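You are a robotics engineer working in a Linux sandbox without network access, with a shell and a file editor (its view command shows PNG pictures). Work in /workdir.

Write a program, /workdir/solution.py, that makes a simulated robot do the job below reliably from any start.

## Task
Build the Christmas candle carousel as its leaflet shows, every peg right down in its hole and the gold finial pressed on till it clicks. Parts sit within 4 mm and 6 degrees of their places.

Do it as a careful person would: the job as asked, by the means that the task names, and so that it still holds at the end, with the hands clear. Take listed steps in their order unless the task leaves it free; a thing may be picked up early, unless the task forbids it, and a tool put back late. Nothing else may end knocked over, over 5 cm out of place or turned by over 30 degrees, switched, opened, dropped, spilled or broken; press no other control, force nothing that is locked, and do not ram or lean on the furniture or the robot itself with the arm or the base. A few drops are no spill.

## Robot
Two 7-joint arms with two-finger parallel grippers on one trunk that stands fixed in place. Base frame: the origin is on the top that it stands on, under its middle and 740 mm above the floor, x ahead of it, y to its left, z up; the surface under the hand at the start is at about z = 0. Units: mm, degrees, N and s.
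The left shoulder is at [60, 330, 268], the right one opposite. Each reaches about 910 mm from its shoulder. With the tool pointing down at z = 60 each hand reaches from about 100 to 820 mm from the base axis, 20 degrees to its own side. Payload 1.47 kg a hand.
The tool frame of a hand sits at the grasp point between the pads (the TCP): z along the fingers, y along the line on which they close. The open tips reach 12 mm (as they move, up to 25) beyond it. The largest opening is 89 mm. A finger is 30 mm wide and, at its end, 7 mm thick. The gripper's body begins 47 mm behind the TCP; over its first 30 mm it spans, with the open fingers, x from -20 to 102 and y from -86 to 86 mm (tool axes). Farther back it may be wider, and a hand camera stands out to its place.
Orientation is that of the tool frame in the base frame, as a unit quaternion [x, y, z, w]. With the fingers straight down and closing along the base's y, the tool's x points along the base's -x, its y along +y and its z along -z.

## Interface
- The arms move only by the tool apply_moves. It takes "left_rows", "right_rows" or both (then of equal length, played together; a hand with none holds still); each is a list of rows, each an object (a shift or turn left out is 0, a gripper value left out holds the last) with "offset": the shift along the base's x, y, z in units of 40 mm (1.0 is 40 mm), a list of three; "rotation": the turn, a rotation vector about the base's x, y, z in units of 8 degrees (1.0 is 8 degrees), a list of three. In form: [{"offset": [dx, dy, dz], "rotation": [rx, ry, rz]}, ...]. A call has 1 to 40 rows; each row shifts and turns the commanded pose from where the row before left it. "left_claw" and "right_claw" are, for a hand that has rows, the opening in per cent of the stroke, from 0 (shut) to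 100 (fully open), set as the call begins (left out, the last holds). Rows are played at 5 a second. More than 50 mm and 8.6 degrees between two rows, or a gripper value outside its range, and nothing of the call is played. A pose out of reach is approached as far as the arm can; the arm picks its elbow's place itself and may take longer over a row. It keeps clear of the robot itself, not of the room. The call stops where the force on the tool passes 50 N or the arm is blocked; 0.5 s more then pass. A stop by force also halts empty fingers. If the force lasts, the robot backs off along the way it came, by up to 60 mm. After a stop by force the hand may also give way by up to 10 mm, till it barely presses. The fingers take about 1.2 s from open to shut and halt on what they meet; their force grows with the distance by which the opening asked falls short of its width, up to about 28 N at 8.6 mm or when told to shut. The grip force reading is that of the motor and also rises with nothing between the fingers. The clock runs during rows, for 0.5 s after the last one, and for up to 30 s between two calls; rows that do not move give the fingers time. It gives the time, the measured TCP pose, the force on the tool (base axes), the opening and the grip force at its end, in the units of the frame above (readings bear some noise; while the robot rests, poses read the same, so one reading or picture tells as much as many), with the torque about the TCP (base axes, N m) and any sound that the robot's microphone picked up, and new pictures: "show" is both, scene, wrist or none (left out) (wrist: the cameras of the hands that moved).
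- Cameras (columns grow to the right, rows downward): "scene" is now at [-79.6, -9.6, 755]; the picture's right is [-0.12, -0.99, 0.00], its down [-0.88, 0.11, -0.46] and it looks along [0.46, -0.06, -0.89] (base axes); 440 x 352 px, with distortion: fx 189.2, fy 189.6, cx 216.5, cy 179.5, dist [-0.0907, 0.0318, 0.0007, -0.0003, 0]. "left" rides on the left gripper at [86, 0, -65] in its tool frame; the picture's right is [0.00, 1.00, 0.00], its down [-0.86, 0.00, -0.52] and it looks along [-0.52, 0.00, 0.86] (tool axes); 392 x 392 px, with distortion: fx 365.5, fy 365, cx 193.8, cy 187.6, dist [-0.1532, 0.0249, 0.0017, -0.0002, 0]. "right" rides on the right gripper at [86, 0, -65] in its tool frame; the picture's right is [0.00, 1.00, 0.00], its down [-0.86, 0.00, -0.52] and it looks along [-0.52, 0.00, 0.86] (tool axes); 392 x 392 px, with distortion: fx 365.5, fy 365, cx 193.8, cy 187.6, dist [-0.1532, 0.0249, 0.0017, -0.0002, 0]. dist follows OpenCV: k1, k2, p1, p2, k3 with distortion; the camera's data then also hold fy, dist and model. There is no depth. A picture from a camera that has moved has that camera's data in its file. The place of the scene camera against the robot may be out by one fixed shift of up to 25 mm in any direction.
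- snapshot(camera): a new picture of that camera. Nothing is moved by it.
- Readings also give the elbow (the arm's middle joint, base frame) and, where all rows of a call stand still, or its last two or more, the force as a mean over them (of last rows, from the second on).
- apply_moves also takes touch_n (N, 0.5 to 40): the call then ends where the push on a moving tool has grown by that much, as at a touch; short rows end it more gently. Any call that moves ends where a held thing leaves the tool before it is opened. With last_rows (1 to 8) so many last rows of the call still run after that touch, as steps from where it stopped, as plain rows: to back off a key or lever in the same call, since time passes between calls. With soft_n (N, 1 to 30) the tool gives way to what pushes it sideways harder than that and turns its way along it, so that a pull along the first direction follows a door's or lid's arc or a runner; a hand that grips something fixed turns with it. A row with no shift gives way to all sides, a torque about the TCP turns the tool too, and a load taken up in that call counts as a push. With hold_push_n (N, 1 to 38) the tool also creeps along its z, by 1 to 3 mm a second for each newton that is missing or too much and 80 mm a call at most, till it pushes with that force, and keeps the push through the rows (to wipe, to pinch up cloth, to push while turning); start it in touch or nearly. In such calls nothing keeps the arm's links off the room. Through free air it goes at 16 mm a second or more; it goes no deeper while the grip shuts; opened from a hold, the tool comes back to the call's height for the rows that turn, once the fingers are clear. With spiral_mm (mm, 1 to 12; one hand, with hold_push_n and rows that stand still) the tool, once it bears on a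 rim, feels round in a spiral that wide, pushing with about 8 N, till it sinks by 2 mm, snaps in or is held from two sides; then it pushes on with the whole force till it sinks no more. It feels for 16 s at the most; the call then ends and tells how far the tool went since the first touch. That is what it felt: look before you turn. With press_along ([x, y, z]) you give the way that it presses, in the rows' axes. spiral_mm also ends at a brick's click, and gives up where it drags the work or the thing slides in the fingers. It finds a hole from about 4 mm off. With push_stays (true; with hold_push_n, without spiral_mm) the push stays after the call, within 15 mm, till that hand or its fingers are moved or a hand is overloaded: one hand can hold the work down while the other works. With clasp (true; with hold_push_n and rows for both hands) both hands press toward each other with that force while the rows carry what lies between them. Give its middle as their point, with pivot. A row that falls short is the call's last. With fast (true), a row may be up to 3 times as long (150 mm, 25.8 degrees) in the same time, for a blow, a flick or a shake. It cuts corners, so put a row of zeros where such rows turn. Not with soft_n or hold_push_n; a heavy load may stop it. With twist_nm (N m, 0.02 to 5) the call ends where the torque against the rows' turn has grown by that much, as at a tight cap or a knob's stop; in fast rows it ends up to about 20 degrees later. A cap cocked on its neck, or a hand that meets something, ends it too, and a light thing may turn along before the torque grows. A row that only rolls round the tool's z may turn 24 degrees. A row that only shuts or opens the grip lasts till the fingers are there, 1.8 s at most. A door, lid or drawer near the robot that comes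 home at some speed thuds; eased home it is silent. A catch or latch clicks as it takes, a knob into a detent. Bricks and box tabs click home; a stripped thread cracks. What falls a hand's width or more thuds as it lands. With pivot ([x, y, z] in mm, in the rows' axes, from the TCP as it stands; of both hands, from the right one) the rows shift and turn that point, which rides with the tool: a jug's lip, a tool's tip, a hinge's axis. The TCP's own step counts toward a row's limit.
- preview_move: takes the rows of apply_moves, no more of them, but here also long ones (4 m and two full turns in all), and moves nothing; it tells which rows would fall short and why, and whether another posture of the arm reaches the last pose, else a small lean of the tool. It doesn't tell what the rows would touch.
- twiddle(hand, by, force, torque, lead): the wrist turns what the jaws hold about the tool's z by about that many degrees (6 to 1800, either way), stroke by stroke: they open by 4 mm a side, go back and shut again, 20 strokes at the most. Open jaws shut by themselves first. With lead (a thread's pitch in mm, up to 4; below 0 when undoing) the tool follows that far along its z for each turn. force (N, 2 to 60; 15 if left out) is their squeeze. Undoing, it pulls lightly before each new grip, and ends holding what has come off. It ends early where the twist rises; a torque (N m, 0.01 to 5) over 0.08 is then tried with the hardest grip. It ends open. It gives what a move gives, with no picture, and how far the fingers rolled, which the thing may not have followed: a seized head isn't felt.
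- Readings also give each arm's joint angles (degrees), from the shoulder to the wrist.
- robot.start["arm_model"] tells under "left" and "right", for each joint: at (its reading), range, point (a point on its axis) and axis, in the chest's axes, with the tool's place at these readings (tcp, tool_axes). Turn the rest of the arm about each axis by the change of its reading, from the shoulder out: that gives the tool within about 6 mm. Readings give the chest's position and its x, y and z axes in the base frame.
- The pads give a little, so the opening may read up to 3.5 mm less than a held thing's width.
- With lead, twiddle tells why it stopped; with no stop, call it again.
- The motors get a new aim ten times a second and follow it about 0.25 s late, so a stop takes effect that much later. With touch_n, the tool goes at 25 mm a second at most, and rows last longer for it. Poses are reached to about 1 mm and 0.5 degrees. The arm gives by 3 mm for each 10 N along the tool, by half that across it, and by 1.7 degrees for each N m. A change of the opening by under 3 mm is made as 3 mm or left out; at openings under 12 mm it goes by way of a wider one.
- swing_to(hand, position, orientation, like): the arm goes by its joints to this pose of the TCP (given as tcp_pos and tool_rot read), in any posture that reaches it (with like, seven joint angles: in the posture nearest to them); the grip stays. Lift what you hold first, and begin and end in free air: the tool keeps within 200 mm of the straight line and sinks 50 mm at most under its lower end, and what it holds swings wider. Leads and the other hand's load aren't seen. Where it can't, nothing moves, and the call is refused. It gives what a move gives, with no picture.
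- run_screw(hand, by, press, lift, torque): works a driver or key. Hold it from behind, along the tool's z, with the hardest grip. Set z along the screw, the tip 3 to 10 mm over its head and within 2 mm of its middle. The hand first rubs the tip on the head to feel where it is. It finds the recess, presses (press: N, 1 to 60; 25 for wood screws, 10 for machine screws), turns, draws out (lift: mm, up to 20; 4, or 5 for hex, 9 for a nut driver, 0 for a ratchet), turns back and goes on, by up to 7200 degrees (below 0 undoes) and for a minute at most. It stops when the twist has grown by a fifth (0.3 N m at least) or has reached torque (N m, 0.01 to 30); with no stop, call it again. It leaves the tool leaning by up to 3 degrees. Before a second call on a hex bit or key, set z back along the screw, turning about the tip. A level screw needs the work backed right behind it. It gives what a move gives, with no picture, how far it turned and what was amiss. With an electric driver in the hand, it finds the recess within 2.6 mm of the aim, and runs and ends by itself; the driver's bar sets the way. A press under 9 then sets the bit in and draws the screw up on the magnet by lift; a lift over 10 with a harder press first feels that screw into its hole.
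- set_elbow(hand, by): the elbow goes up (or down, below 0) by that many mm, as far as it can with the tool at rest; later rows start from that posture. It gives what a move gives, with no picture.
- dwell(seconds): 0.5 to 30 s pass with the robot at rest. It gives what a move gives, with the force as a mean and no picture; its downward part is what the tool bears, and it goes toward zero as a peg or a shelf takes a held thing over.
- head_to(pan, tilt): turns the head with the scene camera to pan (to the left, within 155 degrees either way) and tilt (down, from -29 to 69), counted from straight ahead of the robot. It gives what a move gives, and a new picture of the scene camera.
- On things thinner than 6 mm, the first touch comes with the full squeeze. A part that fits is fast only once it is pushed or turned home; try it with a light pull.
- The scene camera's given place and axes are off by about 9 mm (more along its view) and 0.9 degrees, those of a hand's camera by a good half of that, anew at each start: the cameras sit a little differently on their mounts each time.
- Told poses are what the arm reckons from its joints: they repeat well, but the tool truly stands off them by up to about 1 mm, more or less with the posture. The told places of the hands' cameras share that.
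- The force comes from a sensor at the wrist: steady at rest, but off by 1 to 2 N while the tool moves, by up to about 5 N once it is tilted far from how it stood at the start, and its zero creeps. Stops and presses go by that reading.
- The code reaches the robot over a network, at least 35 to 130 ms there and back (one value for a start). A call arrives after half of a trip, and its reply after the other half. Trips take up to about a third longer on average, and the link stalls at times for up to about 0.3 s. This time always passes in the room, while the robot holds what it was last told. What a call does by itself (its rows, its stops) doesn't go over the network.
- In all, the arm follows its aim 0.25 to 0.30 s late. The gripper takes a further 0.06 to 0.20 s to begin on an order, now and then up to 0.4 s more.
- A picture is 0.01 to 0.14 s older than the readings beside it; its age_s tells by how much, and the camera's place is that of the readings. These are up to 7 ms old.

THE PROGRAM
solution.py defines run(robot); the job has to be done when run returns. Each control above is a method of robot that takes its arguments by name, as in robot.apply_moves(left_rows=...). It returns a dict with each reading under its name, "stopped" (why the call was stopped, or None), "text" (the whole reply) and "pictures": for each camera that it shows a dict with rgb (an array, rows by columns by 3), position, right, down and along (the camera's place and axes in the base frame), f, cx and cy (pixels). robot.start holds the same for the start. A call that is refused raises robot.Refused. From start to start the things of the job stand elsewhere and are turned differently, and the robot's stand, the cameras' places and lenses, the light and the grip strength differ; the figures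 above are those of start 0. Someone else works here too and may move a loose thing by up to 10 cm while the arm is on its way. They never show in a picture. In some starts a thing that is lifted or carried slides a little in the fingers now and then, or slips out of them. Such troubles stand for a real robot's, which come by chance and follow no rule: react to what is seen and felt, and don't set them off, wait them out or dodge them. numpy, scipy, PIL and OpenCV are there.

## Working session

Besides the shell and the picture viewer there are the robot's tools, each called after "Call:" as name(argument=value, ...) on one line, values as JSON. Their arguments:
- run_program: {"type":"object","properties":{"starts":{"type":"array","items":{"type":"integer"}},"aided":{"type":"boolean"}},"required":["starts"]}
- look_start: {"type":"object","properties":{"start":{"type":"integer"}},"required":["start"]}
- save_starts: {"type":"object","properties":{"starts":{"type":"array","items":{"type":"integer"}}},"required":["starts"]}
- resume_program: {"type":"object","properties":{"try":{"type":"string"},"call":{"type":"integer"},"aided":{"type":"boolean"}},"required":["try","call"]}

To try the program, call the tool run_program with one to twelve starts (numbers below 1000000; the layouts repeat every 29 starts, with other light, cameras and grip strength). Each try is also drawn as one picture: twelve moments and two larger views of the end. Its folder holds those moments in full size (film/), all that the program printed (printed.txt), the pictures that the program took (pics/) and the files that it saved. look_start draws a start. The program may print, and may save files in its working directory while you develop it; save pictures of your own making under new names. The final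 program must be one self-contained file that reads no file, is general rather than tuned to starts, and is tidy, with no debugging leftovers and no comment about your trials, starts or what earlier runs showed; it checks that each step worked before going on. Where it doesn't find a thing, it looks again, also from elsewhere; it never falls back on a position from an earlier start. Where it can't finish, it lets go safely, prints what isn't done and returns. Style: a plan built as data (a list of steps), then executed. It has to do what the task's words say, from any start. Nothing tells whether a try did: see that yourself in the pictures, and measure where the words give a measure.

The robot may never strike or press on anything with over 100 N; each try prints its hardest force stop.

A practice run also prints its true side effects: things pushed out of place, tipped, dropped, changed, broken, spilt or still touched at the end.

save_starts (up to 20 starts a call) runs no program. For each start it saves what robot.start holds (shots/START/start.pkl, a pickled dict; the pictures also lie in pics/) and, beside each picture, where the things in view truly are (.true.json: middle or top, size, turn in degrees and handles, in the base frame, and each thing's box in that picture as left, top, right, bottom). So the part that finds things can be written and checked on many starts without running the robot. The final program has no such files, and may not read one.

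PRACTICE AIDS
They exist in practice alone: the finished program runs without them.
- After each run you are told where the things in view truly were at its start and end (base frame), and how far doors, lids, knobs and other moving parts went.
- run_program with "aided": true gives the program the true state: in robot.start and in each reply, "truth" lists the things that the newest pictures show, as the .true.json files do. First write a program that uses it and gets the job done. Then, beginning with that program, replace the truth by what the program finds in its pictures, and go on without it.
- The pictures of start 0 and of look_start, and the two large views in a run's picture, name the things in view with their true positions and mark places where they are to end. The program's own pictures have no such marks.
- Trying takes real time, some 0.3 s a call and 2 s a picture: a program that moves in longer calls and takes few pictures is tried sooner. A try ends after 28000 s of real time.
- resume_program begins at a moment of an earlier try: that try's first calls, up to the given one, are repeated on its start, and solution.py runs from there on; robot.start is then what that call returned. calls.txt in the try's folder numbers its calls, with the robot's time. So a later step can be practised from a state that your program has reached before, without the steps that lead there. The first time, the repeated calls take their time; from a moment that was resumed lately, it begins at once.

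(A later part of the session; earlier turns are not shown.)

Call:
run_program(starts=[20,21,22,23,24,25,26,27,28,126])

```text
start 20: the program ran to its end; ended at 1560 s after 1527 calls; force stops 0; side effects: none; picture: runs/034_start20/film.png
truly, at the start (base frame, mm): carousel base middle [206.0, -122.0, 21.0], turned -96.0 degrees; round turntable middle [266.0, 101.0, 17.0], turned -95.0 degrees; fir tree middle [511.0, -425.0, 32.0], turned -134.0 degrees; turned pillar middle [323.0, -292.0, 79.0], turned -86.0 degrees; turned pillar middle [393.0, -287.0, 79.0], turned -86.0 degrees; turned pillar middle [462.0, -282.0, 79.0], turned -86.0 degrees; candle middle [456.0, -334.0, 46.0], turned -86.0 degrees; candle middle [506.0, -331.0, 46.0], turned -86.0 degrees; candle middle [556.0, -327.0, 46.0], turned -86.0 degrees; three-cornered crown middle [251.0, -556.0, 13.0], turned 5.0 degrees; long spindle middle [532.0, -276.0, 95.0], turned -86.0 degrees; fan hub middle [216.0, 327.0, 12.0], turned -114.0 degrees; fan vane middle [392.0, 313.0, 20.0], turned -119.0 degrees; fan vane middle [415.0, 189.0, 28.0], turned -2.0 degrees; fan vane middle [413.0, 135.0, 28.0], turned -2.0 degrees; fan vane middle [411.0, 81.0, 28.0], turned -2.0 degrees
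truly, at the end (base frame, mm): carousel base middle [206.0, -122.0, 21.0], turned -96.0 degrees; round turntable middle [205.0, -122.0, 47.0], turned -97.0 degrees; fir tree middle [169.0, -117.0, 64.0], turned 173.0 degrees; turned pillar middle [174.0, -50.0, 84.0], turned -96.0 degrees; turned pillar middle [283.0, -129.0, 84.0], turned -81.0 degrees; candle middle [241.0, -200.0, 51.0], turned -126.0 degrees; candle middle [120.0, -113.0, 51.0], turned -141.0 degrees; candle middle [256.0, -52.0, 51.0], turned -36.0 degrees; three-cornered crown middle [198.0, -104.0, 154.0], turned 24.0 degrees; fan hub middle [206.0, -120.0, 202.0], turned -95.0 degrees; fan vane middle [200.0, -187.0, 215.0], turned -95.0 degrees; fan vane middle [262.0, -158.0, 215.0], turned -35.0 degrees; fan vane middle [150.0, -81.0, 214.0], turned 145.0 degrees; fan vane middle [267.0, -91.0, 214.0], turned 25.0 degrees; fan vane middle [211.0, -52.0, 213.0], turned 85.0 degrees; fan vane middle [144.0, -149.0, 215.0], turned -155.0 degrees
the carousel is built

start 21: the program ran to its end; ended at 1370 s after 1414 calls; force stops 0; side effects: none; picture: runs/034_start21/film.png
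truly, at the start (base frame, mm): carousel base middle [293.0, -122.0, 21.0], turned -80.0 degrees; round turntable middle [104.0, 130.0, 17.0], turned 0.0 degrees; toadstool middle [391.0, -384.0, 25.0], turned 157.0 degrees; fir tree middle [560.0, -201.0, 32.0], turned 148.0 degrees; fir tree middle [491.0, -404.0, 32.0], turned -57.0 degrees; turned pillar middle [258.0, -291.0, 79.0], turned -88.0 degrees; turned pillar middle [328.0, -289.0, 79.0], turned -88.0 degrees; turned pillar middle [398.0, -286.0, 79.0], turned -88.0 degrees; candle middle [390.0, -338.0, 46.0], turned -88.0 degrees; candle middle [440.0, -336.0, 46.0], turned -88.0 degrees; candle middle [490.0, -334.0, 46.0], turned -88.0 degrees; three-cornered crown middle [307.0, -558.0, 13.0], turned -64.0 degrees; long spindle middle [468.0, -283.0, 95.0], turned -88.0 degrees; fan hub middle [181.0, 264.0, 12.0], turned -105.0 degrees; fan vane middle [417.0, 305.0, 28.0], turned 0.0 degrees; fan vane middle [417.0, 251.0, 28.0], turned 0.0 degrees
truly, at the end (base frame, mm): carousel base middle [293.0, -122.0, 21.0], turned -80.0 degrees; round turntable middle [292.0, -122.0, 47.0], turned 39.0 degrees; toadstool middle [256.0, -128.0, 57.0], turned 99.0 degrees; fir tree middle [305.0, -87.0, 64.0], turned -52.0 degrees; turned pillar middle [243.0, -62.0, 84.0], turned -79.0 degrees; turned pillar middle [369.0, -109.0, 84.0], turned -81.0 degrees; turned pillar middle [266.0, -195.0, 84.0], turned -80.0 degrees; candle middle [208.0, -136.0, 51.0], turned -80.0 degrees; candle middle [322.0, -41.0, 51.0], turned -65.0 degrees; three-cornered crown middle [312.0, -118.0, 154.0], turned -80.0 degrees; long spindle middle [293.0, -121.0, 135.0], turned -83.0 degrees; fan hub middle [294.0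, -120.0, 202.0], turned -80.0 degrees; fan vane middle [230.0, -97.0, 215.0], turned 160.0 degrees; fan vane middle [347.0, -77.0, 213.0], turned 40.0 degrees; fan vane middle [283.0, -53.0, 214.0], turned 100.0 degrees; fan vane middle [358.0, -144.0, 214.0], turned -20.0 degrees
the carousel is built

start 22: the program ran to its end; ended at 1521 s after 1579 calls; force stops 0; side effects: none; picture: runs/034_start22/film.png
truly, at the start (base frame, mm): carousel base middle [301.0, -164.0, 21.0], turned -81.0 degrees; round turntable middle [180.0, 55.0, 17.0], turned 44.0 degrees; fir tree middle [500.0, -441.0, 32.0], turned 41.0 degrees; fir tree middle [554.0, -320.0, 32.0], turned 68.0 degrees; turned pillar middle [250.0, -334.0, 79.0], turned -90.0 degrees; turned pillar middle [320.0, -334.0, 79.0], turned -90.0 degrees; turned pillar middle [390.0, -334.0, 79.0], turned -90.0 degrees; candle middle [430.0, -386.0, 46.0], turned -90.0 degrees; candle middle [480.0, -386.0, 46.0], turned -90.0 degrees; three-cornered crown middle [408.0, -567.0, 13.0], turned -4.0 degrees; long spindle middle [460.0, -334.0, 95.0], turned -90.0 degrees; fan hub middle [148.0, 229.0, 12.0], turned -71.0 degrees; fan vane middle [583.0, 323.0, 8.0], turned -38.0 degrees; fan vane middle [212.0, 328.0, 8.0], turned -40.0 degrees; fan vane middle [417.0, 147.0, 28.0], turned 0.0 degrees; fan vane middle [417.0, 93.0, 28.0], turned 0.0 degrees
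truly, at the end (base frame, mm): carousel base middle [301.0, -164.0, 21.0], turned -81.0 degrees; round turntable middle [301.0, -164.0, 47.0], turned 40.0 degrees; toadstool middle [265.0, -171.0, 57.0], turned 71.0 degrees; turned pillar middle [272.0, -237.0, 84.0], turned -81.0 degrees; turned pillar middle [253.0, -103.0, 84.0], turned -95.0 degrees; candle middle [333.0, -84.0, 51.0], turned -82.0 degrees; candle middle [216.0, -177.0, 51.0], turned -51.0 degrees; three-cornered crown middle [288.0, -149.0, 154.0], turned 38.0 degrees; fan hub middle [301.0, -163.0, 202.0], turned -21.0 degrees; fan vane middle [364.0, -187.0, 215.0], turned -21.0 degrees; fan vane middle [248.0, -205.0, 215.0], turned -141.0 degrees; fan vane middle [354.0, -120.0, 214.0], turned 39.0 degrees; fan vane middle [291.0, -95.0, 213.0], turned 99.0 degrees; fan vane middle [311.0, -230.0, 215.0], turned -81.0 degrees; fan vane middle [237.0, -138.0, 214.0], turned 159.0 degrees; finial middle [301.0, -162.0, 236.0], turned 158.0 degrees
the right arm stopped in row 3 (right hand): the arm was blocked (upper arm on something outside); the commanded pose is now the measured one
the carousel is built

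start 23: the program ran to its end; ended at 1700 s after 1697 calls; force stops 0; side effects: none; picture: runs/034_start23/film.png
truly, at the start (base frame, mm): carousel base middle [330.0, -125.0, 21.0], turned -90.0 degrees; round turntable middle [175.0, 65.0, 17.0], turned -57.0 degrees; toadstool middle [512.0, -222.0, 25.0], turned 159.0 degrees; fir tree middle [573.0, -313.0, 32.0], turned 21.0 degrees; fir tree middle [460.0, -411.0, 32.0], turned -119.0 degrees; turned pillar middle [233.0, -294.0, 79.0], turned -89.0 degrees; turned pillar middle [303.0, -293.0, 79.0], turned -89.0 degrees; turned pillar middle [373.0, -292.0, 79.0], turned -89.0 degrees; candle middle [364.0, -344.0, 46.0], turned -89.0 degrees; candle middle [414.0, -343.0, 46.0], turned -89.0 degrees; candle middle [464.0, -343.0, 46.0], turned -89.0 degrees; long spindle middle [443.0, -291.0, 95.0], turned -89.0 degrees; fan hub middle [308.0, 93.0, 12.0], turned -79.0 degrees; fan vane middle [193.0, 263.0, 8.0], turned -159.0 degrees; fan vane middle [404.0, 362.0, 8.0], turned 2.0 degrees; fan vane middle [418.0, 243.0, 29.0], turned -20.0 degrees
truly, at the end (base frame, mm): carousel base middle [330.0, -125.0, 21.0], turned -90.0 degrees; round turntable middle [330.0, -125.0, 47.0], turned -91.0 degrees; toadstool middle [292.0, -124.0, 57.0], turned 157.0 degrees; turned pillar middle [291.0, -57.0, 84.0], turned -91.0 degrees; turned pillar middle [291.0, -193.0, 84.0], turned -90.0 degrees; candle middle [373.0, -50.0, 51.0], turned -90.0 degrees; candle middle [373.0, -199.0, 51.0], turned -60.0 degrees; candle middle [244.0, -125.0, 51.0], turned -30.0 degrees; three-cornered crown middle [320.0, -141.0, 154.0], turned 150.0 degrees; fan hub middle [330.0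, -123.0, 202.0], turned -90.0 degrees; fan vane middle [271.0, -157.0, 215.0], turned -150.0 degrees; fan vane middle [271.0, -90.0, 214.0], turned 150.0 degrees; fan vane middle [331.0, -191.0, 215.0], turned -90.0 degrees; fan vane middle [389.0, -89.0, 214.0], turned 30.0 degrees; fan vane middle [330.0, -55.0, 214.0], turned 90.0 degrees; fan vane middle [389.0, -157.0, 214.0], turned -30.0 degrees
the vane wasn't where it had been
the carousel is built

start 24: the program ran to its end; ended at 1609 s after 1587 calls; force stops 0; side effects: none; picture: runs/034_start24/film.png
truly, at the start (base frame, mm): carousel base middle [290.0, -117.0, 21.0], turned -94.0 degrees; round turntable middle [272.0, 66.0, 17.0], turned -88.0 degrees; toadstool middle [200.0, -267.0, 25.0], turned -95.0 degrees; fir tree middle [582.0, -318.0, 12.0], turned 114.0 degrees; fir tree middle [548.0, -198.0, 32.0], turned -132.0 degrees; turned pillar middle [260.0, -282.0, 79.0], turned -88.0 degrees; turned pillar middle [330.0, -280.0, 79.0], turned -88.0 degrees; turned pillar middle [400.0, -277.0, 79.0], turned -88.0 degrees; candle middle [392.0, -330.0, 46.0], turned -88.0 degrees; candle middle [442.0, -328.0, 46.0], turned -88.0 degrees; candle middle [492.0, -327.0, 46.0], turned -88.0 degrees; three-cornered crown middle [201.0, -513.0, 13.0], turned -149.0 degrees; long spindle middle [470.0, -275.0, 95.0], turned -88.0 degrees; fan hub middle [113.0, 225.0, 12.0], turned 139.0 degrees; fan vane middle [386.0, 385.0, 8.0], turned 81.0 degrees; fan vane middle [207.0, 335.0, 8.0], turned 150.0 degrees
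truly, at the end (base frame, mm): carousel base middle [290.0, -117.0, 21.0], turned -94.0 degrees; round turntable middle [289.0, -116.0, 47.0], turned -93.0 degrees; fir tree middle [253.0, -114.0, 64.0], turned 57.0 degrees; turned pillar middle [256.0, -47.0, 84.0], turned -94.0 degrees; turned pillar middle [368.0, -123.0, 84.0], turned -94.0 degrees; turned pillar middle [246.0, -181.0, 84.0], turned -94.0 degrees; candle middle [204.0, -110.0, 51.0], turned -95.0 degrees; candle middle [327.0, -194.0, 51.0], turned -63.0 degrees; candle middle [338.0, -46.0, 51.0], turned -48.0 degrees; three-cornered crown middle [309.0, -118.0, 154.0], turned -94.0 degrees; fan hub middle [290.0, -115.0, 202.0], turned 146.0 degrees; fan vane middle [229.0, -145.0, 215.0], turned -154.0 degrees; fan vane middle [234.0, -77.0, 215.0], turned 146.0 degrees; fan vane middle [347.0, -153.0, 214.0], turned -34.0 degrees; fan vane middle [286.0, -183.0, 215.0], turned -94.0 degrees; fan vane middle [295.0, -47.0, 214.0], turned 86.0 degrees
the left arm found no free way
the hub wasn't where it had been
the carousel is built

start 25: the program ran to its end; ended at 2009 s after 1850 calls; force stops 0; side effects: none; picture: runs/034_start25/film.png
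truly, at the start (base frame, mm): carousel base middle [253.0, -151.0, 21.0], turned -89.0 degrees; round turntable middle [215.0, 25.0, 17.0], turned -90.0 degrees; fir tree middle [437.0, -277.0, 32.0], turned 46.0 degrees; fir tree middle [525.0, -313.0, 32.0], turned 77.0 degrees; turned pillar middle [282.0, -350.0, 79.0], turned -86.0 degrees; turned pillar middle [352.0, -345.0, 79.0], turned -86.0 degrees; candle middle [346.0, -397.0, 46.0], turned -86.0 degrees; candle middle [396.0, -394.0, 46.0], turned -86.0 degrees; candle middle [446.0, -390.0, 46.0], turned -86.0 degrees; long spindle middle [422.0, -339.0, 95.0], turned -86.0 degrees; fan hub middle [254.0, 314.0, 12.0], turned -87.0 degrees; fan vane middle [477.0, 311.0, 8.0], turned -60.0 degrees; fan vane middle [367.0, 201.0, 28.0], turned 0.0 degrees; fan vane middle [367.0, 147.0, 28.0], turned 0.0 degrees; fan vane middle [88.0, 41.0, 8.0], turned 79.0 degrees; fan vane middle [367.0, 39.0, 28.0], turned 0.0 degrees
truly, at the end (base frame, mm): carousel base middle [253.0, -151.0, 21.0], turned -89.0 degrees; round turntable middle [254.0, -151.0, 47.0], turned -89.0 degrees; toadstool middle [217.0, -151.0, 57.0], turned -103.0 degrees; fir tree middle [272.0, -118.0, 64.0], turned 75.0 degrees; turned pillar middle [331.0, -149.0, 84.0], turned -89.0 degrees; turned pillar middle [213.0, -84.0, 84.0], turned -89.0 degrees; turned pillar middle [216.0, -219.0, 84.0], turned -73.0 degrees; candle middle [298.0, -225.0, 51.0], turned -119.0 degrees; candle middle [168.0, -152.0, 51.0], turned 32.0 degrees; candle middle [295.0, -76.0, 51.0], turned -44.0 degrees; three-cornered crown middle [273.0, -151.0, 154.0], turned -89.0 degrees; fan hub middle [255.0, -150.0, 202.0], turned -29.0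 degrees; fan vane middle [256.0, -218.0, 215.0], turned -89.0 degrees; fan vane middle [313.0, -115.0, 214.0], turned 31.0 degrees; fan vane middle [195.0, -117.0, 215.0], turned 151.0 degrees; fan vane middle [196.0, -185.0, 215.0], turned -149.0 degrees
no hand has room for the next move
no hand has room for the next move
the carousel is built

start 26: the program ran to its end; ended at 1605 s after 1683 calls; force stops 0; side effects: none; picture: runs/034_start26/film.png
truly, at the start (base frame, mm): carousel base middle [354.0, -29.0, 21.0], turned -94.0 degrees; round turntable middle [140.0, 111.0, 17.0], turned 73.0 degrees; toadstool middle [515.0, -88.0, 25.0], turned 165.0 degrees; fir tree middle [160.0, -214.0, 12.0], turned -98.0 degrees; fir tree middle [185.0, -99.0, 32.0], turned -60.0 degrees; turned pillar middle [264.0, -189.0, 79.0], turned -95.0 degrees; turned pillar middle [333.0, -195.0, 79.0], turned -95.0 degrees; turned pillar middle [403.0, -201.0, 79.0], turned -95.0 degrees; candle middle [389.0, -252.0, 46.0], turned -95.0 degrees; candle middle [439.0, -256.0, 46.0], turned -95.0 degrees; candle middle [489.0, -260.0, 46.0], turned -95.0 degrees; three-cornered crown middle [307.0, -446.0, 13.0], turned -18.0 degrees; long spindle middle [473.0, -207.0, 95.0], turned -95.0 degrees; fan hub middle [299.0, 259.0, 12.0], turned 95.0 degrees; fan vane middle [423.0, 344.0, 28.0], turned 2.0 degrees; fan vane middle [435.0, 245.0, 29.0], turned 174.0 degrees
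truly, at the end (base frame, mm): carousel base middle [354.0, -30.0, 21.0], turned -94.0 degrees; round turntable middle [354.0, -30.0, 47.0], turned 25.0 degrees; fir tree middle [317.0, -26.0, 64.0], turned -66.0 degrees; turned pillar middle [319.0, 41.0, 84.0], turned -94.0 degrees; turned pillar middle [310.0, -94.0, 84.0], turned -95.0 degrees; turned pillar middle [432.0, -35.0, 84.0], turned -95.0 degrees; candle middle [269.0, -24.0, 51.0], turned -94.0 degrees; candle middle [392.0, -107.0, 51.0], turned -79.0 degrees; three-cornered crown middle [345.0, -12.0, 154.0], turned 26.0 degrees; fan hub middle [355.0, -30.0, 202.0], turned 86.0 degrees; fan vane middle [412.0, -68.0, 214.0], turned -34.0 degrees; fan vane middle [360.0, 38.0, 214.0], turned 86.0 degrees; fan vane middle [350.0, -98.0, 215.0], turned -94.0 degrees; fan vane middle [299.0, 8.0, 215.0], turned 146.0 degrees; fan vane middle [416.0, 0.0, 214.0], turned 26.0 degrees; fan vane middle [294.0, -60.0, 215.0], turned -154.0 degrees
the right arm found no free way
the carousel is built

start 27: the program ran to its end; ended at 1491 s after 1511 calls; force stops 0; side effects: none; picture: runs/034_start27/film.png
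truly, at the start (base frame, mm): carousel base middle [361.0, 195.0, 21.0], turned -89.0 degrees; round turntable middle [211.0, 369.0, 17.0], turned -176.0 degrees; toadstool middle [453.0, -102.0, 25.0], turned -157.0 degrees; fir tree middle [533.0, 109.0, 32.0], turned -107.0 degrees; fir tree middle [233.0, -128.0, 32.0], turned 109.0 degrees; turned pillar middle [142.0, 47.0, 79.0], turned -93.0 degrees; turned pillar middle [212.0, 44.0, 79.0], turned -93.0 degrees; turned pillar middle [282.0, 41.0, 79.0], turned -93.0 degrees; candle middle [269.0, -11.0, 46.0], turned -93.0 degrees; candle middle [319.0, -13.0, 46.0], turned -93.0 degrees; candle middle [369.0, -15.0, 46.0], turned -93.0 degrees; three-cornered crown middle [339.0, -175.0, 13.0], turned -90.0 degrees; long spindle middle [352.0, 38.0, 95.0], turned -93.0 degrees; fan hub middle [172.0, 492.0, 12.0], turned -169.0 degrees; fan vane middle [414.0, 637.0, 13.0], turned -38.0 degrees; fan vane middle [420.0, 552.0, 28.0], turned 6.0 degrees
truly, at the end (base frame, mm): carousel base middle [361.0, 195.0, 21.0], turned -89.0 degrees; round turntable middle [361.0, 195.0, 47.0], turned 151.0 degrees; toadstool middle [324.0, 194.0, 57.0], turned -155.0 degrees; fir tree middle [378.0, 227.0, 64.0], turned -103.0 degrees; fir tree middle [380.0, 163.0, 64.0], turned 113.0 degrees; turned pillar middle [439.0, 196.0, 84.0], turned -89.0 degrees; turned pillar middle [323.0, 127.0, 84.0], turned -89.0 degrees; turned pillar middle [322.0, 262.0, 84.0], turned -89.0 degrees; candle middle [405.0, 121.0, 51.0], turned -89.0 degrees; candle middle [276.0, 194.0, 51.0], turned -74.0 degrees; three-cornered crown middle [381.0, 195.0, 154.0], turned -89.0 degrees; long spindle middle [362.0, 195.0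, 135.0], turned -89.0 degrees; fan hub middle [362.0, 196.0, 202.0], turned 150.0 degrees; fan vane middle [303.0, 162.0, 215.0], turned -150.0 degrees; fan vane middle [421.0, 161.0, 214.0], turned -30.0 degrees; fan vane middle [422.0, 229.0, 214.0], turned 30.0 degrees
the carousel is built

start 28: the program ran to its end; ended at 1719 s after 1606 calls; force stops 0; side effects: none; picture: runs/034_start28/film.png
truly, at the start (base frame, mm): carousel base middle [339.0, -129.0, 21.0], turned -92.0 degrees; round turntable middle [274.0, 74.0, 17.0], turned -86.0 degrees; toadstool middle [179.0, -138.0, 25.0], turned -37.0 degrees; fir tree middle [509.0, -274.0, 12.0], turned 91.0 degrees; fir tree middle [563.0, -314.0, 32.0], turned 5.0 degrees; turned pillar middle [199.0, -314.0, 79.0], turned -82.0 degrees; turned pillar middle [268.0, -304.0, 79.0], turned -82.0 degrees; turned pillar middle [337.0, -294.0, 79.0], turned -82.0 degrees; candle middle [335.0, -347.0, 46.0], turned -82.0 degrees; candle middle [384.0, -340.0, 46.0], turned -82.0 degrees; candle middle [434.0, -333.0, 46.0], turned -82.0 degrees; three-cornered crown middle [303.0, -563.0, 13.0], turned -115.0 degrees; long spindle middle [407.0, -284.0, 95.0], turned -82.0 degrees; fan hub middle [135.0, -23.0, 12.0], turned 152.0 degrees; fan vane middle [215.0, 373.0, 8.0], turned 85.0 degrees; fan vane middle [295.0, 350.0, 8.0], turned 84.0 degrees
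truly, at the end (base frame, mm): carousel base middle [339.0, -129.0, 21.0], turned -92.0 degrees; round turntable middle [339.0, -129.0, 47.0], turned -90.0 degrees; toadstool middle [357.0, -161.0, 57.0], turned -35.0 degrees; fir tree middle [301.0, -129.0, 64.0], turned 90.0 degrees; turned pillar middle [303.0, -60.0, 84.0], turned -93.0 degrees; turned pillar middle [416.0, -132.0, 84.0], turned -78.0 degrees; turned pillar middle [297.0, -195.0, 84.0], turned -78.0 degrees; candle middle [253.0, -126.0, 51.0], turned -77.0 degrees; candle middle [385.0, -57.0, 51.0], turned -91.0 degrees; candle middle [379.0, -206.0, 51.0], turned -77.0 degrees; three-cornered crown middle [358.0, -129.0, 154.0], turned -92.0 degrees; long spindle middle [339.0, -128.0, 135.0], turned -78.0 degrees; fan hub middle [339.0, -127.0, 202.0], turned 147.0 degrees; fan vane middle [335.0, -195.0, 215.0], turned -93.0 degrees; fan vane middle [278.0, -158.0, 215.0], turned -153.0 degrees; fan vane middle [396.0, -164.0, 215.0], turned -33.0 degrees
the carousel looks wrong after setting the candle
the carousel is built

start 126: the program ran to its end; ended at 1491 s after 1422 calls; force stops 0; side effects: none; picture: runs/034_start126/film.png
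truly, at the start (base frame, mm): carousel base middle [318.0, 57.0, 21.0], turned -91.0 degrees; round turntable middle [277.0, 281.0, 17.0], turned -98.0 degrees; toadstool middle [159.0, -212.0, 25.0], turned 34.0 degrees; fir tree middle [480.0, 26.0, 32.0], turned 92.0 degrees; fir tree middle [151.0, -16.0, 32.0], turned -155.0 degrees; turned pillar middle [284.0, -102.0, 79.0], turned -89.0 degrees; turned pillar middle [354.0, -101.0, 79.0], turned -89.0 degrees; turned pillar middle [424.0, -100.0, 79.0], turned -89.0 degrees; candle middle [415.0, -152.0, 46.0], turned -89.0 degrees; candle middle [465.0, -152.0, 46.0], turned -89.0 degrees; candle middle [515.0, -151.0, 46.0], turned -89.0 degrees; three-cornered crown middle [428.0, -345.0, 13.0], turned 139.0 degrees; long spindle middle [494.0, -99.0, 95.0], turned -89.0 degrees; fan hub middle [67.0, 209.0, 12.0], turned -60.0 degrees; fan vane middle [236.0, 386.0, 8.0], turned -11.0 degrees; fan vane middle [418.0, 383.0, 28.0], turned 2.0 degrees
truly, at the end (base frame, mm): carousel base middle [318.0, 57.0, 21.0], turned -91.0 degrees; round turntable middle [318.0, 57.0, 47.0], turned -92.0 degrees; toadstool middle [281.0, 58.0, 57.0], turned 0.0 degrees; fir tree middle [337.0, 88.0, 64.0], turned 89.0 degrees; fir tree middle [335.0, 24.0, 64.0], turned -154.0 degrees; turned pillar middle [278.0, -10.0, 84.0], turned -92.0 degrees; turned pillar middle [281.0, 125.0, 84.0], turned -91.0 degrees; candle middle [232.0, 58.0, 51.0], turned -91.0 degrees; candle middle [363.0, 131.0, 51.0], turned -91.0 degrees; candle middle [360.0, -19.0, 51.0], turned -61.0 degrees; three-cornered crown middle [308.0, 40.0, 154.0], turned 149.0 degrees; long spindle middle [318.0, 58.0, 135.0], turned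 -93.0 degrees; fan hub middle [318.0, 58.0, 202.0], turned -91.0 degrees; fan vane middle [260.0, 94.0, 214.0], turned 149.0 degrees; fan vane middle [318.0, -10.0, 215.0], turned -91.0 degrees; fan vane middle [259.0, 25.0, 215.0], turned -151.0 degrees
the carousel is built
```

```bash
cd /workdir && cmp solution.py tmp/final_a.py && echo same && wc -l solution.py && ls runs | tail -12 && ls runs/034_start22 && grep -n -i "block" runs/034_start22/calls.txt | cut -c1-400; cat runs/034_start22/printed.txt | head -50
```

```text
same
2953 solution.py
033_start388
033_start406
034_start126
034_start20
034_start21
034_start22
034_start23
034_start24
034_start25
034_start26
034_start27
034_start28
calls.txt
film
film.png
pics
printed.txt
solution.py
the right arm stopped in row 3 (right hand): the arm was blocked (upper arm on something outside); the commanded pose is now the measured one
the carousel is built
```

```bash
cd /workdir; wc -l src/*.py
```

```text
## Run 014
Press from above works (snap at 14-25 N); 'held thing left the tool' stop after it is benign. resume_program replay is slow (25 min) and NOT faithful (dev/mkres.py builds a resumed solution).
Once in ~130 insertions the scene jumped at first contact (crown: pillar out, candle thrown, base moved 4 mm) -> need audit + repair.
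Controller refused ("would meet the robot's body") with my own-arm gaps at 18 (wrist balls) / 30 (hand).
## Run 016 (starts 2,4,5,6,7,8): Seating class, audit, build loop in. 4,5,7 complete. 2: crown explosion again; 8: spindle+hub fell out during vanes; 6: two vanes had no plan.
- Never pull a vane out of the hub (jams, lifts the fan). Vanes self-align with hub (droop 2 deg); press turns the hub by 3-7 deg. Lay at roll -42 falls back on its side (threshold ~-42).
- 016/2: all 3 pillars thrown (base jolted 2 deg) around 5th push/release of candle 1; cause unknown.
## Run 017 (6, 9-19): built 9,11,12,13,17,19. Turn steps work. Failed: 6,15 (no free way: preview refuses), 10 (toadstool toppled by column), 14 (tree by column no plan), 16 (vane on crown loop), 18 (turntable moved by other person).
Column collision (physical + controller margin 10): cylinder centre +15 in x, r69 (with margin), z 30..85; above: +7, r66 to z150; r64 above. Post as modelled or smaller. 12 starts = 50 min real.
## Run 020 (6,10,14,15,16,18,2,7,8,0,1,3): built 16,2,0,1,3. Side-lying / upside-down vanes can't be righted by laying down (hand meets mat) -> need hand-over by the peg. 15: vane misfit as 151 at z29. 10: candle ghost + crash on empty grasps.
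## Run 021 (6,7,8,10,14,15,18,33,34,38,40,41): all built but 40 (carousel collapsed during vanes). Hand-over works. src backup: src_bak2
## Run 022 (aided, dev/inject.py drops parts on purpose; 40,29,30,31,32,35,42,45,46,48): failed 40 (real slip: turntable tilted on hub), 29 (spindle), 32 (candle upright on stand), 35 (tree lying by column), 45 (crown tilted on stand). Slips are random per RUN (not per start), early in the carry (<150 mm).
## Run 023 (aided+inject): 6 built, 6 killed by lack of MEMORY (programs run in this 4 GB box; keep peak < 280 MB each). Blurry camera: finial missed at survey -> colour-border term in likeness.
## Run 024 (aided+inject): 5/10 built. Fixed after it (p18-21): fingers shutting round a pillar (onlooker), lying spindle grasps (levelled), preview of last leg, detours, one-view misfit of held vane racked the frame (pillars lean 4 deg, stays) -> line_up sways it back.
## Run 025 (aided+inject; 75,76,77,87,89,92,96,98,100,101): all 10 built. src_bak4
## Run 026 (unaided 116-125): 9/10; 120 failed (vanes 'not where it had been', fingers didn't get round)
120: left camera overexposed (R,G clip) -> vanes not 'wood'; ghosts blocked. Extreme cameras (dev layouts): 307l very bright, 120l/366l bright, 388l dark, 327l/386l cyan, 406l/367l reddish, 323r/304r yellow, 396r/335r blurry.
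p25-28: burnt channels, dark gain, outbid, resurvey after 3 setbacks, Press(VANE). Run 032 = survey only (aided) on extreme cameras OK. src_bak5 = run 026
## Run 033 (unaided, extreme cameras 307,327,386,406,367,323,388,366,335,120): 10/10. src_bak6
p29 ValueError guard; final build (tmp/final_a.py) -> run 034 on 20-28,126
   105 src/10_math.py
   280 src/20_shapes.py
    72 src/25_plan.py
   269 src/30_vision.py
   272 src/35_finding.py
   107 src/37_tumbled.py
   276 src/40_bench.py
   105 src/50_chain.py
   165 src/60_arm.py
   172 src/65_space.py
   257 src/70_grasps.py
   222 src/75_crew.py
    71 src/77_handover.py
   139 src/78_seating.py
   441 src/80_builder.py
  2953 total
```

```bash
cd /workdir && wc -l runs/034_start22/calls.txt && head -5 runs/034_start22/calls.txt | cut -c1-300 && grep -n -i "stop" runs/034_start22/calls.txt | grep -v -i "touch" | cut -c1-300 | head -20; ls runs/034_start22/pics | wc -l; ls runs/034_start22/pics | head
```

```text
1579 runs/034_start22/calls.txt
1 1.8 s apply_moves
2 3.4 s apply_moves
3 4.3 s preview_move
4 4.3 s preview_move
5 4.4 s preview_move
330
000_left.json
000_left.png
000_right.json
000_right.png
000_scene.json
000_scene.png
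021_left.json
021_left.png
026_left.json
026_left.png
```

```bash
cd /workdir && cat src/60_arm.py src/65_space.py
```

```text
# ---------------------------------------------------------------- an arm

class Trouble(Exception):
    """Something went otherwise than planned; the step may be tried anew."""


# Balls that cover the links: link, place from the shoulder with all joints at zero, and radius.
BALLS = np.array(sorted({(link, x, side * y, z, radius) for side in (-1, 1) for link, x, y, z, radius in [
    (0, 0, 0, 0, 62), (1, 0, 48, 0, 58), (1, 0, 36, 90, 62), (1, 0, 0, 170, 60), (2, 20, 0, 235, 58),
    (3, 52, 0, 293, 58), (3, 52, 48, 293, 54), (3, 15, 44, 365, 56), (3, -25, 25, 435, 56), (4, -25, 0, 500, 50),
    (4, -25, 0, 565, 62), (5, -25, 0, 635, 78), (5, -101, 0, 625, 50), (5, -101, 0, 690, 50), (6, -101, 0, 745, 50)]}))
LINK, RADIUS = BALLS[:, 0], BALLS[:, 4]
LONG_STRIDE, SHORT_STRIDE = (70, 60, 80, 80, 100, 80, 170), (15, 15, 20, 20, 25, 20, 45)
REST = np.array([5.0, -42.0, -21.0, 113.0, -15.0, 107.0, -67.0])


class Arm:
    """One arm with its gripper and camera. The readings are shared with the other arm."""

    def __init__(self, robot, readings, hand):
        self.robot, self.readings, self.hand = robot, readings, hand
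        self.chain = Chain(readings["arm_model"][hand], np.array(readings["chest position"]))
        self.shoulder = self.chain.points[0]
        upright = inv(self.chain.links(np.zeros(7))[LINK])
        self.ball_places = upright @ np.c_[BALLS[:, 1:4] + self.shoulder, np.ones(len(BALLS))][:, :, None]
        self.mount, self.clicks, self.tried = np.eye(4), 0, []
        self.other = self.mat = self.held = self.grip = self.lost = None

    @property
    def tool(self):
        axes = Rotation.from_quat(self.readings[f"{self.hand}_tool_rot"]).as_matrix()
        return pose(self.readings[f"{self.hand}_tcp_pos"], axes)

    @property
    def joints(self):
        return np.array(self.readings[f"{self.hand}_joint angles"], float)

    @property
    def opening(self):
        return float(np.clip(self.readings[f"{self.hand}_gripper_width"], 0, STROKE))

    @property
    def force(self):
        return np.array(self.readings[f"{self.hand}_force"], float)

    @property
    def resting(self):
        return np.abs(self.joints - REST).max() < 8

    def balls(self, postures):
        return (self.chain.links(postures)[..., LINK, :, :] @ self.ball_places)[..., :3, 0]

    def call(self, control, **arguments):
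        reply = dict(getattr(self.robot, control)(**arguments))
        self.readings.update(reply)
        self.clicks += any(word in str(reply.get("heard")) for word in ("snap", "click"))
        parted = "left the tool" in (reply["stopped"] or "")
        if self.held:
            self.held.pose = self.tool @ self.grip
            if parted or self.opening < 2:
                self.lost, self.held = self.held, None
                raise Trouble(f"the {self.lost.shape.name} slipped out of the {self.hand} hand")
        elif parted:
            reply["stopped"] = None
        return reply

    def rows(self, steps):
        return {f"{self.hand}_rows": [{"offset": (step[:3] / 40).tolist(), "rotation": (step[3:] / 8).tolist()}
                                      for step in np.array(steps, float)]}

    def reaches(self, *stops):
        """Whether the robot's own control would take the tool straight through these poses."""
        steps = [difference(start, end) for start, end in zip((self.tool, *stops), stops)]
        return "every row is in reach" in self.robot.preview_move(**self.rows(steps))["text"]

    def play(self, steps, opening=None, **options):
        """Plays shifts and turns, each as one row."""
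        if opening is not None:
            options[f"{self.hand}_claw"] = float(np.clip(100 * opening / STROKE, 0, 100))
        reply = self.call("apply_moves", **self.rows(steps), **options)
        if reply["stopped"] and not ("touch_n" in options and "as much as was asked" in reply["stopped"]):
            raise Trouble(f"the {self.hand} arm {reply['stopped']}")
        return reply

    def glide(self, target, step=40.0, **options):
        """Goes straight to the pose, by so many mm a row. Tells whether a touch ended the move."""
        for _ in range(2):
            poses = [self.tool] + line(self.tool, target, step, min(8.0, step))
            steps = [difference(start, end) for start, end in zip(poses, poses[1:])]
            if any(self.play(steps[k:k + 40], **options)["stopped"] for k in range(0, len(steps), 40)):
                return True
            distance, angle = apart(self.tool, target)
            if distance < 10 and angle < 4:
                return False
        raise Trouble(f"the {self.hand} arm fell short by {distance:.0f} mm and {angle:.0f} degrees")

    def press(self, most):
        """Presses straight down, a little harder each time, up to that force. Tells whether something has clicked."""
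        start, zero, clicks, total = self.tool, self.force[2], self.clicks, np.zeros(6)
        while self.clicks == clicks and self.force[2] - zero < most and total[2] > -45:
            step = 0.6 * difference(self.tool, start)
            step[2] = -2.0
            self.play([step])
            total += step
        self.play([-total / 4] * 4)
        return self.clicks > clicks

    def settle(self, target, within=0.3):
        """Corrects the last fraction of a mm. Each correction rides on a hop, as the arm ignores tiny moves."""
        hop = np.array([0, 0, 2.6, 0, 0, 0])
        for gain in (0.8, 0.5, 0.4):
            miss = difference(self.tool, target)
            foot = (target - self.tool) @ (self.grip if self.held else np.eye(4))[:, 3]
            if norm(foot[:2]) < within and abs(foot[2]) < 1 and norm(miss[3:]) < 0.6:
                return
            self.play([gain * miss + hop, -hop])

    def swing(self, posture, stride=LONG_STRIDE):
        """Goes to a posture by the joints, in stages that are short enough to keep to the planned way.

        Where a stage is refused, the arm takes shorter ones, and at last feels its way straight on.
        """
        stages = int(np.ceil((np.abs(posture - self.joints) / stride).max()))
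        for stage in np.linspace(self.joints, posture, stages + 1)[1:]:
            tool = self.chain.tool_at(stage)
            try:
                stopped = self.call("swing_to", hand=self.hand, position=tool[:3, 3].tolist(), like=stage.tolist(),
                                    orientation=Rotation.from_matrix(tool[:3, :3]).as_quat().tolist())["stopped"]
            except self.robot.Refused:
                stopped = self.glide(tool, touch_n=7) if stride == SHORT_STRIDE else self.swing(stage, SHORT_STRIDE)
            if stopped:
                raise Trouble(f"the {self.hand} arm was stopped on its way")

    def travel(self, way):
        """Glides to the poses and swings to the postures of a way. Tells whether it has got to the end."""
        for leg in way:
            if leg.ndim == 1:
                self.swing(leg)
            elif max(apart(self.tool, leg)) > 2:
                if not self.reaches(leg):
                    return False
                self.glide(leg)
        return True

    def set_opening(self, opening):
        if abs(opening - self.opening) > 1.5:
            self.play([np.zeros(6)], opening)

    def let_go(self, clearance):
        self.held = None
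        self.set_opening(min(STROKE, self.opening + 2 * clearance))

    def in_front(self, tool):
        return [Thing(fingers(round(self.opening)), tool), Thing(gripper(round(self.other.opening)), self.other.tool)]

    def camera_at(self, tool):
        return Camera(tool @ CAMERA, self.mount, self.in_front(tool))

    def look(self):
        picture = self.play([np.zeros(6)], show="wrist")["pictures"][self.hand]
        view = View(picture, self.mount, self.in_front(self.tool), self.mat)
        self.mat = view.mat
        return view


# ---------------------------------------------------------------- free room and ways through it

class Space:
    """The room that one arm has among the things, with the other arm in any of some postures."""

    def __init__(self, arm, things, other_postures, floor):
        self.arm, self.chain, self.floor, other = arm, arm.chain, floor, arm.other
        self.things = things + [Thing(gripper(round(other.opening)), tool)
                                for tool in other.chain.tool_at(other_postures)]
        self.points = np.vstack([thing.cloud for thing in self.things])
        self.tree = cKDTree(self.points)
        self.other_balls = other.balls(other_postures).reshape(-1, 3)
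        self.other_radius = np.tile(RADIUS, len(other_postures))

    def gap(self, points, enough=40.0):
        """How near the points come to the things."""
        return min(enough, self.tree.query(points, distance_upper_bound=enough)[0].min())

    def box_gaps(self, tool, boxes, enough=25.0):
        """How near each box of the tool comes to the things and the mat."""
        local = moved(inv(tool), self.points)
        local = local[((local > boxes[:, 0].min(0) - enough) & (local < boxes[:, 1].max(0) + enough)).all(1)]
        corners = moved(tool, box_corners(boxes))
        depths = corners[:, 2].copy()
        for thing in self.things:
            if norm(corners - thing.centre, axis=1).min() < thing.shape.radius:
                inside = thing.shape.solids[0].depth_of(moved(inv(thing.pose), corners))
                depths = np.where(inside < 3, np.minimum(inside, depths), depths)
        return np.minimum(box_distance(boxes, local).min(1, initial=enough), depths.reshape(-1, 8).min(1))

    def arm_gaps(self, postures, berth=15):
        """For each posture, the room that the links have to spare, giving the other arm a berth."""
        balls, tools = self.arm.balls(postures), inv(self.chain.tool_at(postures))
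        outer, wrist, trunk = LINK >= 2, LINK >= 5, LINK <= 1
        things = np.minimum(self.tree.query(balls[:, outer], distance_upper_bound=140)[0], balls[:, outer, 2] - 30)
        other = norm(balls[:, :, None] - self.other_balls, axis=-1) - RADIUS[:, None] - self.other_radius
        own = norm(balls[:, wrist, None] - balls[:, None, trunk], axis=-1) - RADIUS[wrist, None] - RADIUS[trunk]
        around = np.concatenate([balls[:, LINK <= 2], np.tile(self.other_balls, (len(balls), 1, 1))], axis=1)
        local = np.einsum("nij,nkj->nki", tools[:, :3, :3], around) + tools[:, None, :3, 3]
        hand = box_distance(gripper_boxes(0, 60), local.reshape(-1, 3)).min(0).reshape(around.shape[:2])
        return np.min([(things - RADIUS[outer]).min(1) - 15, other.min((1, 2)) - berth, own.min((1, 2)) - 28,
                       (hand - np.r_[RADIUS[LINK <= 2] + 17, self.other_radius + berth]).min(1) - 15], axis=0)

    def followed(self, posture, stops):
        """The postures in which the arm goes straight from stop to stop, or None where it can't."""
        stops = [self.chain.tool_at(posture), *stops]
        path = self.chain.follow(posture, [step for leg in zip(stops, stops[1:]) for step in line(*leg, 25.0)])
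        if path is not None and self.chain.slack(path).min() > min(4, self.chain.slack(posture) - 1):
            if self.arm_gaps(path).min() > min(0, self.arm_gaps(posture[None])[0] - 1):
                return path
        return None

    def strain(self, postures):
        """How awkward the postures are: a low elbow, joints near their ends, a straight or flipped wrist."""
        elbows = self.arm.balls(postures)[:, LINK == 3, 2].mean(1)
        ends = np.maximum(0, 30 - self.chain.slack(postures)) / 15
        wrists = np.maximum(0, 35 - postures[:, 5]) / 25
        return np.maximum(0, 540 - elbows) / 100 + ends + wrists + (postures[:, 2] / 90) ** 2

    def postures(self, stops, count=1):
        """Easy postures at the first stop from which the arm can go on through the others.

        For a single stop, as for a look, the wrist isn't flipped.
        """
        found = self.chain.postures(stops[0])
        flipped = (found[:, 5] < 10) | (np.abs(found[:, 4]) > 110)
        found = found[(self.chain.slack(found) > 7) & (~flipped | (len(stops) > 1))]
        if len(found):
            gaps = self.arm_gaps(found)
            cost = self.strain(found) + np.abs(found - self.arm.joints).max(1) / 250 - np.minimum(gaps, 30) / 30
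            found = found[gaps > 0][np.argsort(cost[gaps > 0])]
        good = []
        for _ in range(count + 3):
            if len(found) and len(good) < count:
                if len(stops) == 1 or self.followed(found[0], stops[1:]) is not None:
                    good.append(found[0])
                found = found[np.abs(found - found[0]).max(1) > 25]
        return good

    def carries(self, path, margin, floor=0.0):
        """Whether the hand and its load keep the margin from all things, and above the floor, along the postures."""
        cloud = gripper(round(self.arm.opening)).cloud
        if self.arm.held:
            load = self.arm.held.shape.cloud
            cloud = np.vstack([cloud, moved(self.arm.grip, load[::1 + len(load) // 400])])
        points = np.array([moved(tool, cloud) for tool in self.chain.tool_at(path)])
        lowest = points[..., 2].min(1)
        return lowest.min() > min(floor, lowest[0] - 5, lowest[-1] - 5) and self.gap(points, margin) >= margin

    def exits(self, posture):
        """Postures in free air that a straight move reaches from this one, the lowest first."""
        tool, found = self.chain.tool_at(posture), []
        away = unit((tool[:3, 3] - self.arm.shoulder) * (1, 1, 0))
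        for distance in (0, 40, 90, 150, 220, 300, 380):
            for direction in (UP, UP + 0.6 * away, UP - 0.6 * away, -tool[:3, 2], away) if distance else (UP,):
                path = self.followed(posture, [shift(*distance * unit(direction)) @ tool])
                if path is not None and self.carries(path[-1:], 28) and self.carries(path, 3):
                    found.append((distance, path[-1]))
                    break
        return found

    def swings(self, start, end):
        """Whether the arm can go from one posture to another by its joints, no nearer to anything than is safe."""
        path = np.linspace(start, end, int(np.abs(end - start).max() / 2.5) + 2)
        gaps = self.arm_gaps(path, 40)
        return gaps.min() > min(-5, gaps[0] - 1) and self.carries(path, 22, self.floor)

    def straight_way(self, stops):
        """A way to the first stop that leaves the arm fit for the others, as a list of one pose; or None."""
        distance, angle = apart(self.arm.tool, stops[0])
        path = self.followed(self.arm.joints, stops[:1]) if angle < 100 else None
        if path is not None and (len(stops) == 1 or self.followed(path[-1], stops[1:]) is not None):
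            easy = self.chain.slack(path[-1]) > 15 and path[-1, 5] > 15 and abs(path[-1, 2]) < 90
            margin = min(20.0, 2 + distance / 8 + angle / 3)
            if (easy or distance < 80) and self.carries(path, margin, self.floor) and self.arm.reaches(stops[0]):
                return [stops[0]]
        return None

    def ways_out(self):
        """The exits from where the arm is now, each with its length and the way there."""
        found = [(rise, posture, self.chain.tool_at(posture)) for rise, posture in self.exits(self.arm.joints)]
        return [(rise, posture, [tool] if rise else [])
                for rise, posture, tool in found if not rise or self.arm.reaches(tool)]

    def swung_way(self, target, postures):
        """A way to the pose in one of the postures, as poses to glide to and postures to swing to; or None."""
        starts = self.ways_out() if postures else []
        for posture in postures:
            pairs = sorted(product(starts, self.exits(posture)), key=lambda pair: pair[0][0] + pair[1][0])
            for (_, start, way), (_, end) in pairs:
                if self.swings(start, end):
                    return way + [end, target]
        return None

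    def detour(self, target, postures):
        """As swung_way, but through one more posture that is picked at random."""
        chance, starts = np.random.default_rng(), self.ways_out()
        pairs = list(product(starts, [end for posture in postures for _, end in self.exits(posture)]))
        for (_, start, way), end in islice(cycle(pairs), 600):
            between = start + chance.random(7) * (end - start) + chance.normal(size=7) * 20
            if self.chain.slack(between) > 10 and self.swings(start, between) and self.swings(between, end):
                return way + [between, end, target]
        return None

    def way(self, stops):
        return self.straight_way(stops) or self.swung_way(stops[0], self.postures(stops, 3))

    def way_to_rest(self):
        return self.swung_way(self.chain.tool_at(REST), [REST])

    def detour_to_rest(self):
        return self.detour(self.chain.tool_at(REST), [REST])

    def way_aside(self):
        """The short straight way that gives the arm the most room; or None."""
        ways = []
        for direction in np.array(list(product((-1, 0, 1), (-1, 0, 1), (0, 1))), float):
            tool = shift(*50 * unit(direction)) @ self.arm.tool
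            path = self.followed(self.arm.joints, [tool]) if direction.any() else None
            if path is not None and self.carries(path, 3) and self.arm.reaches(tool):
                hand = self.gap(moved(tool, gripper(round(self.arm.opening)).cloud))
                links = min(10, self.arm_gaps(path[-1:], 40)[0])
                ways.append((hand + links + min(20, self.chain.slack(path[-1])), [tool]))
        return max(ways, key=lambda way: way[0], default=(0, None))[1]


def looking_at(point, distance, heading, pitch):
    """The tool pose whose camera looks at the point along a heading, pitched so far from straight down."""
    camera = shift(*point) @ turn("z", heading) @ turn("y", -pitch) @ DOWN @ turn("z", 90) @ shift(z=-distance)
    return camera @ inv(CAMERA)
```

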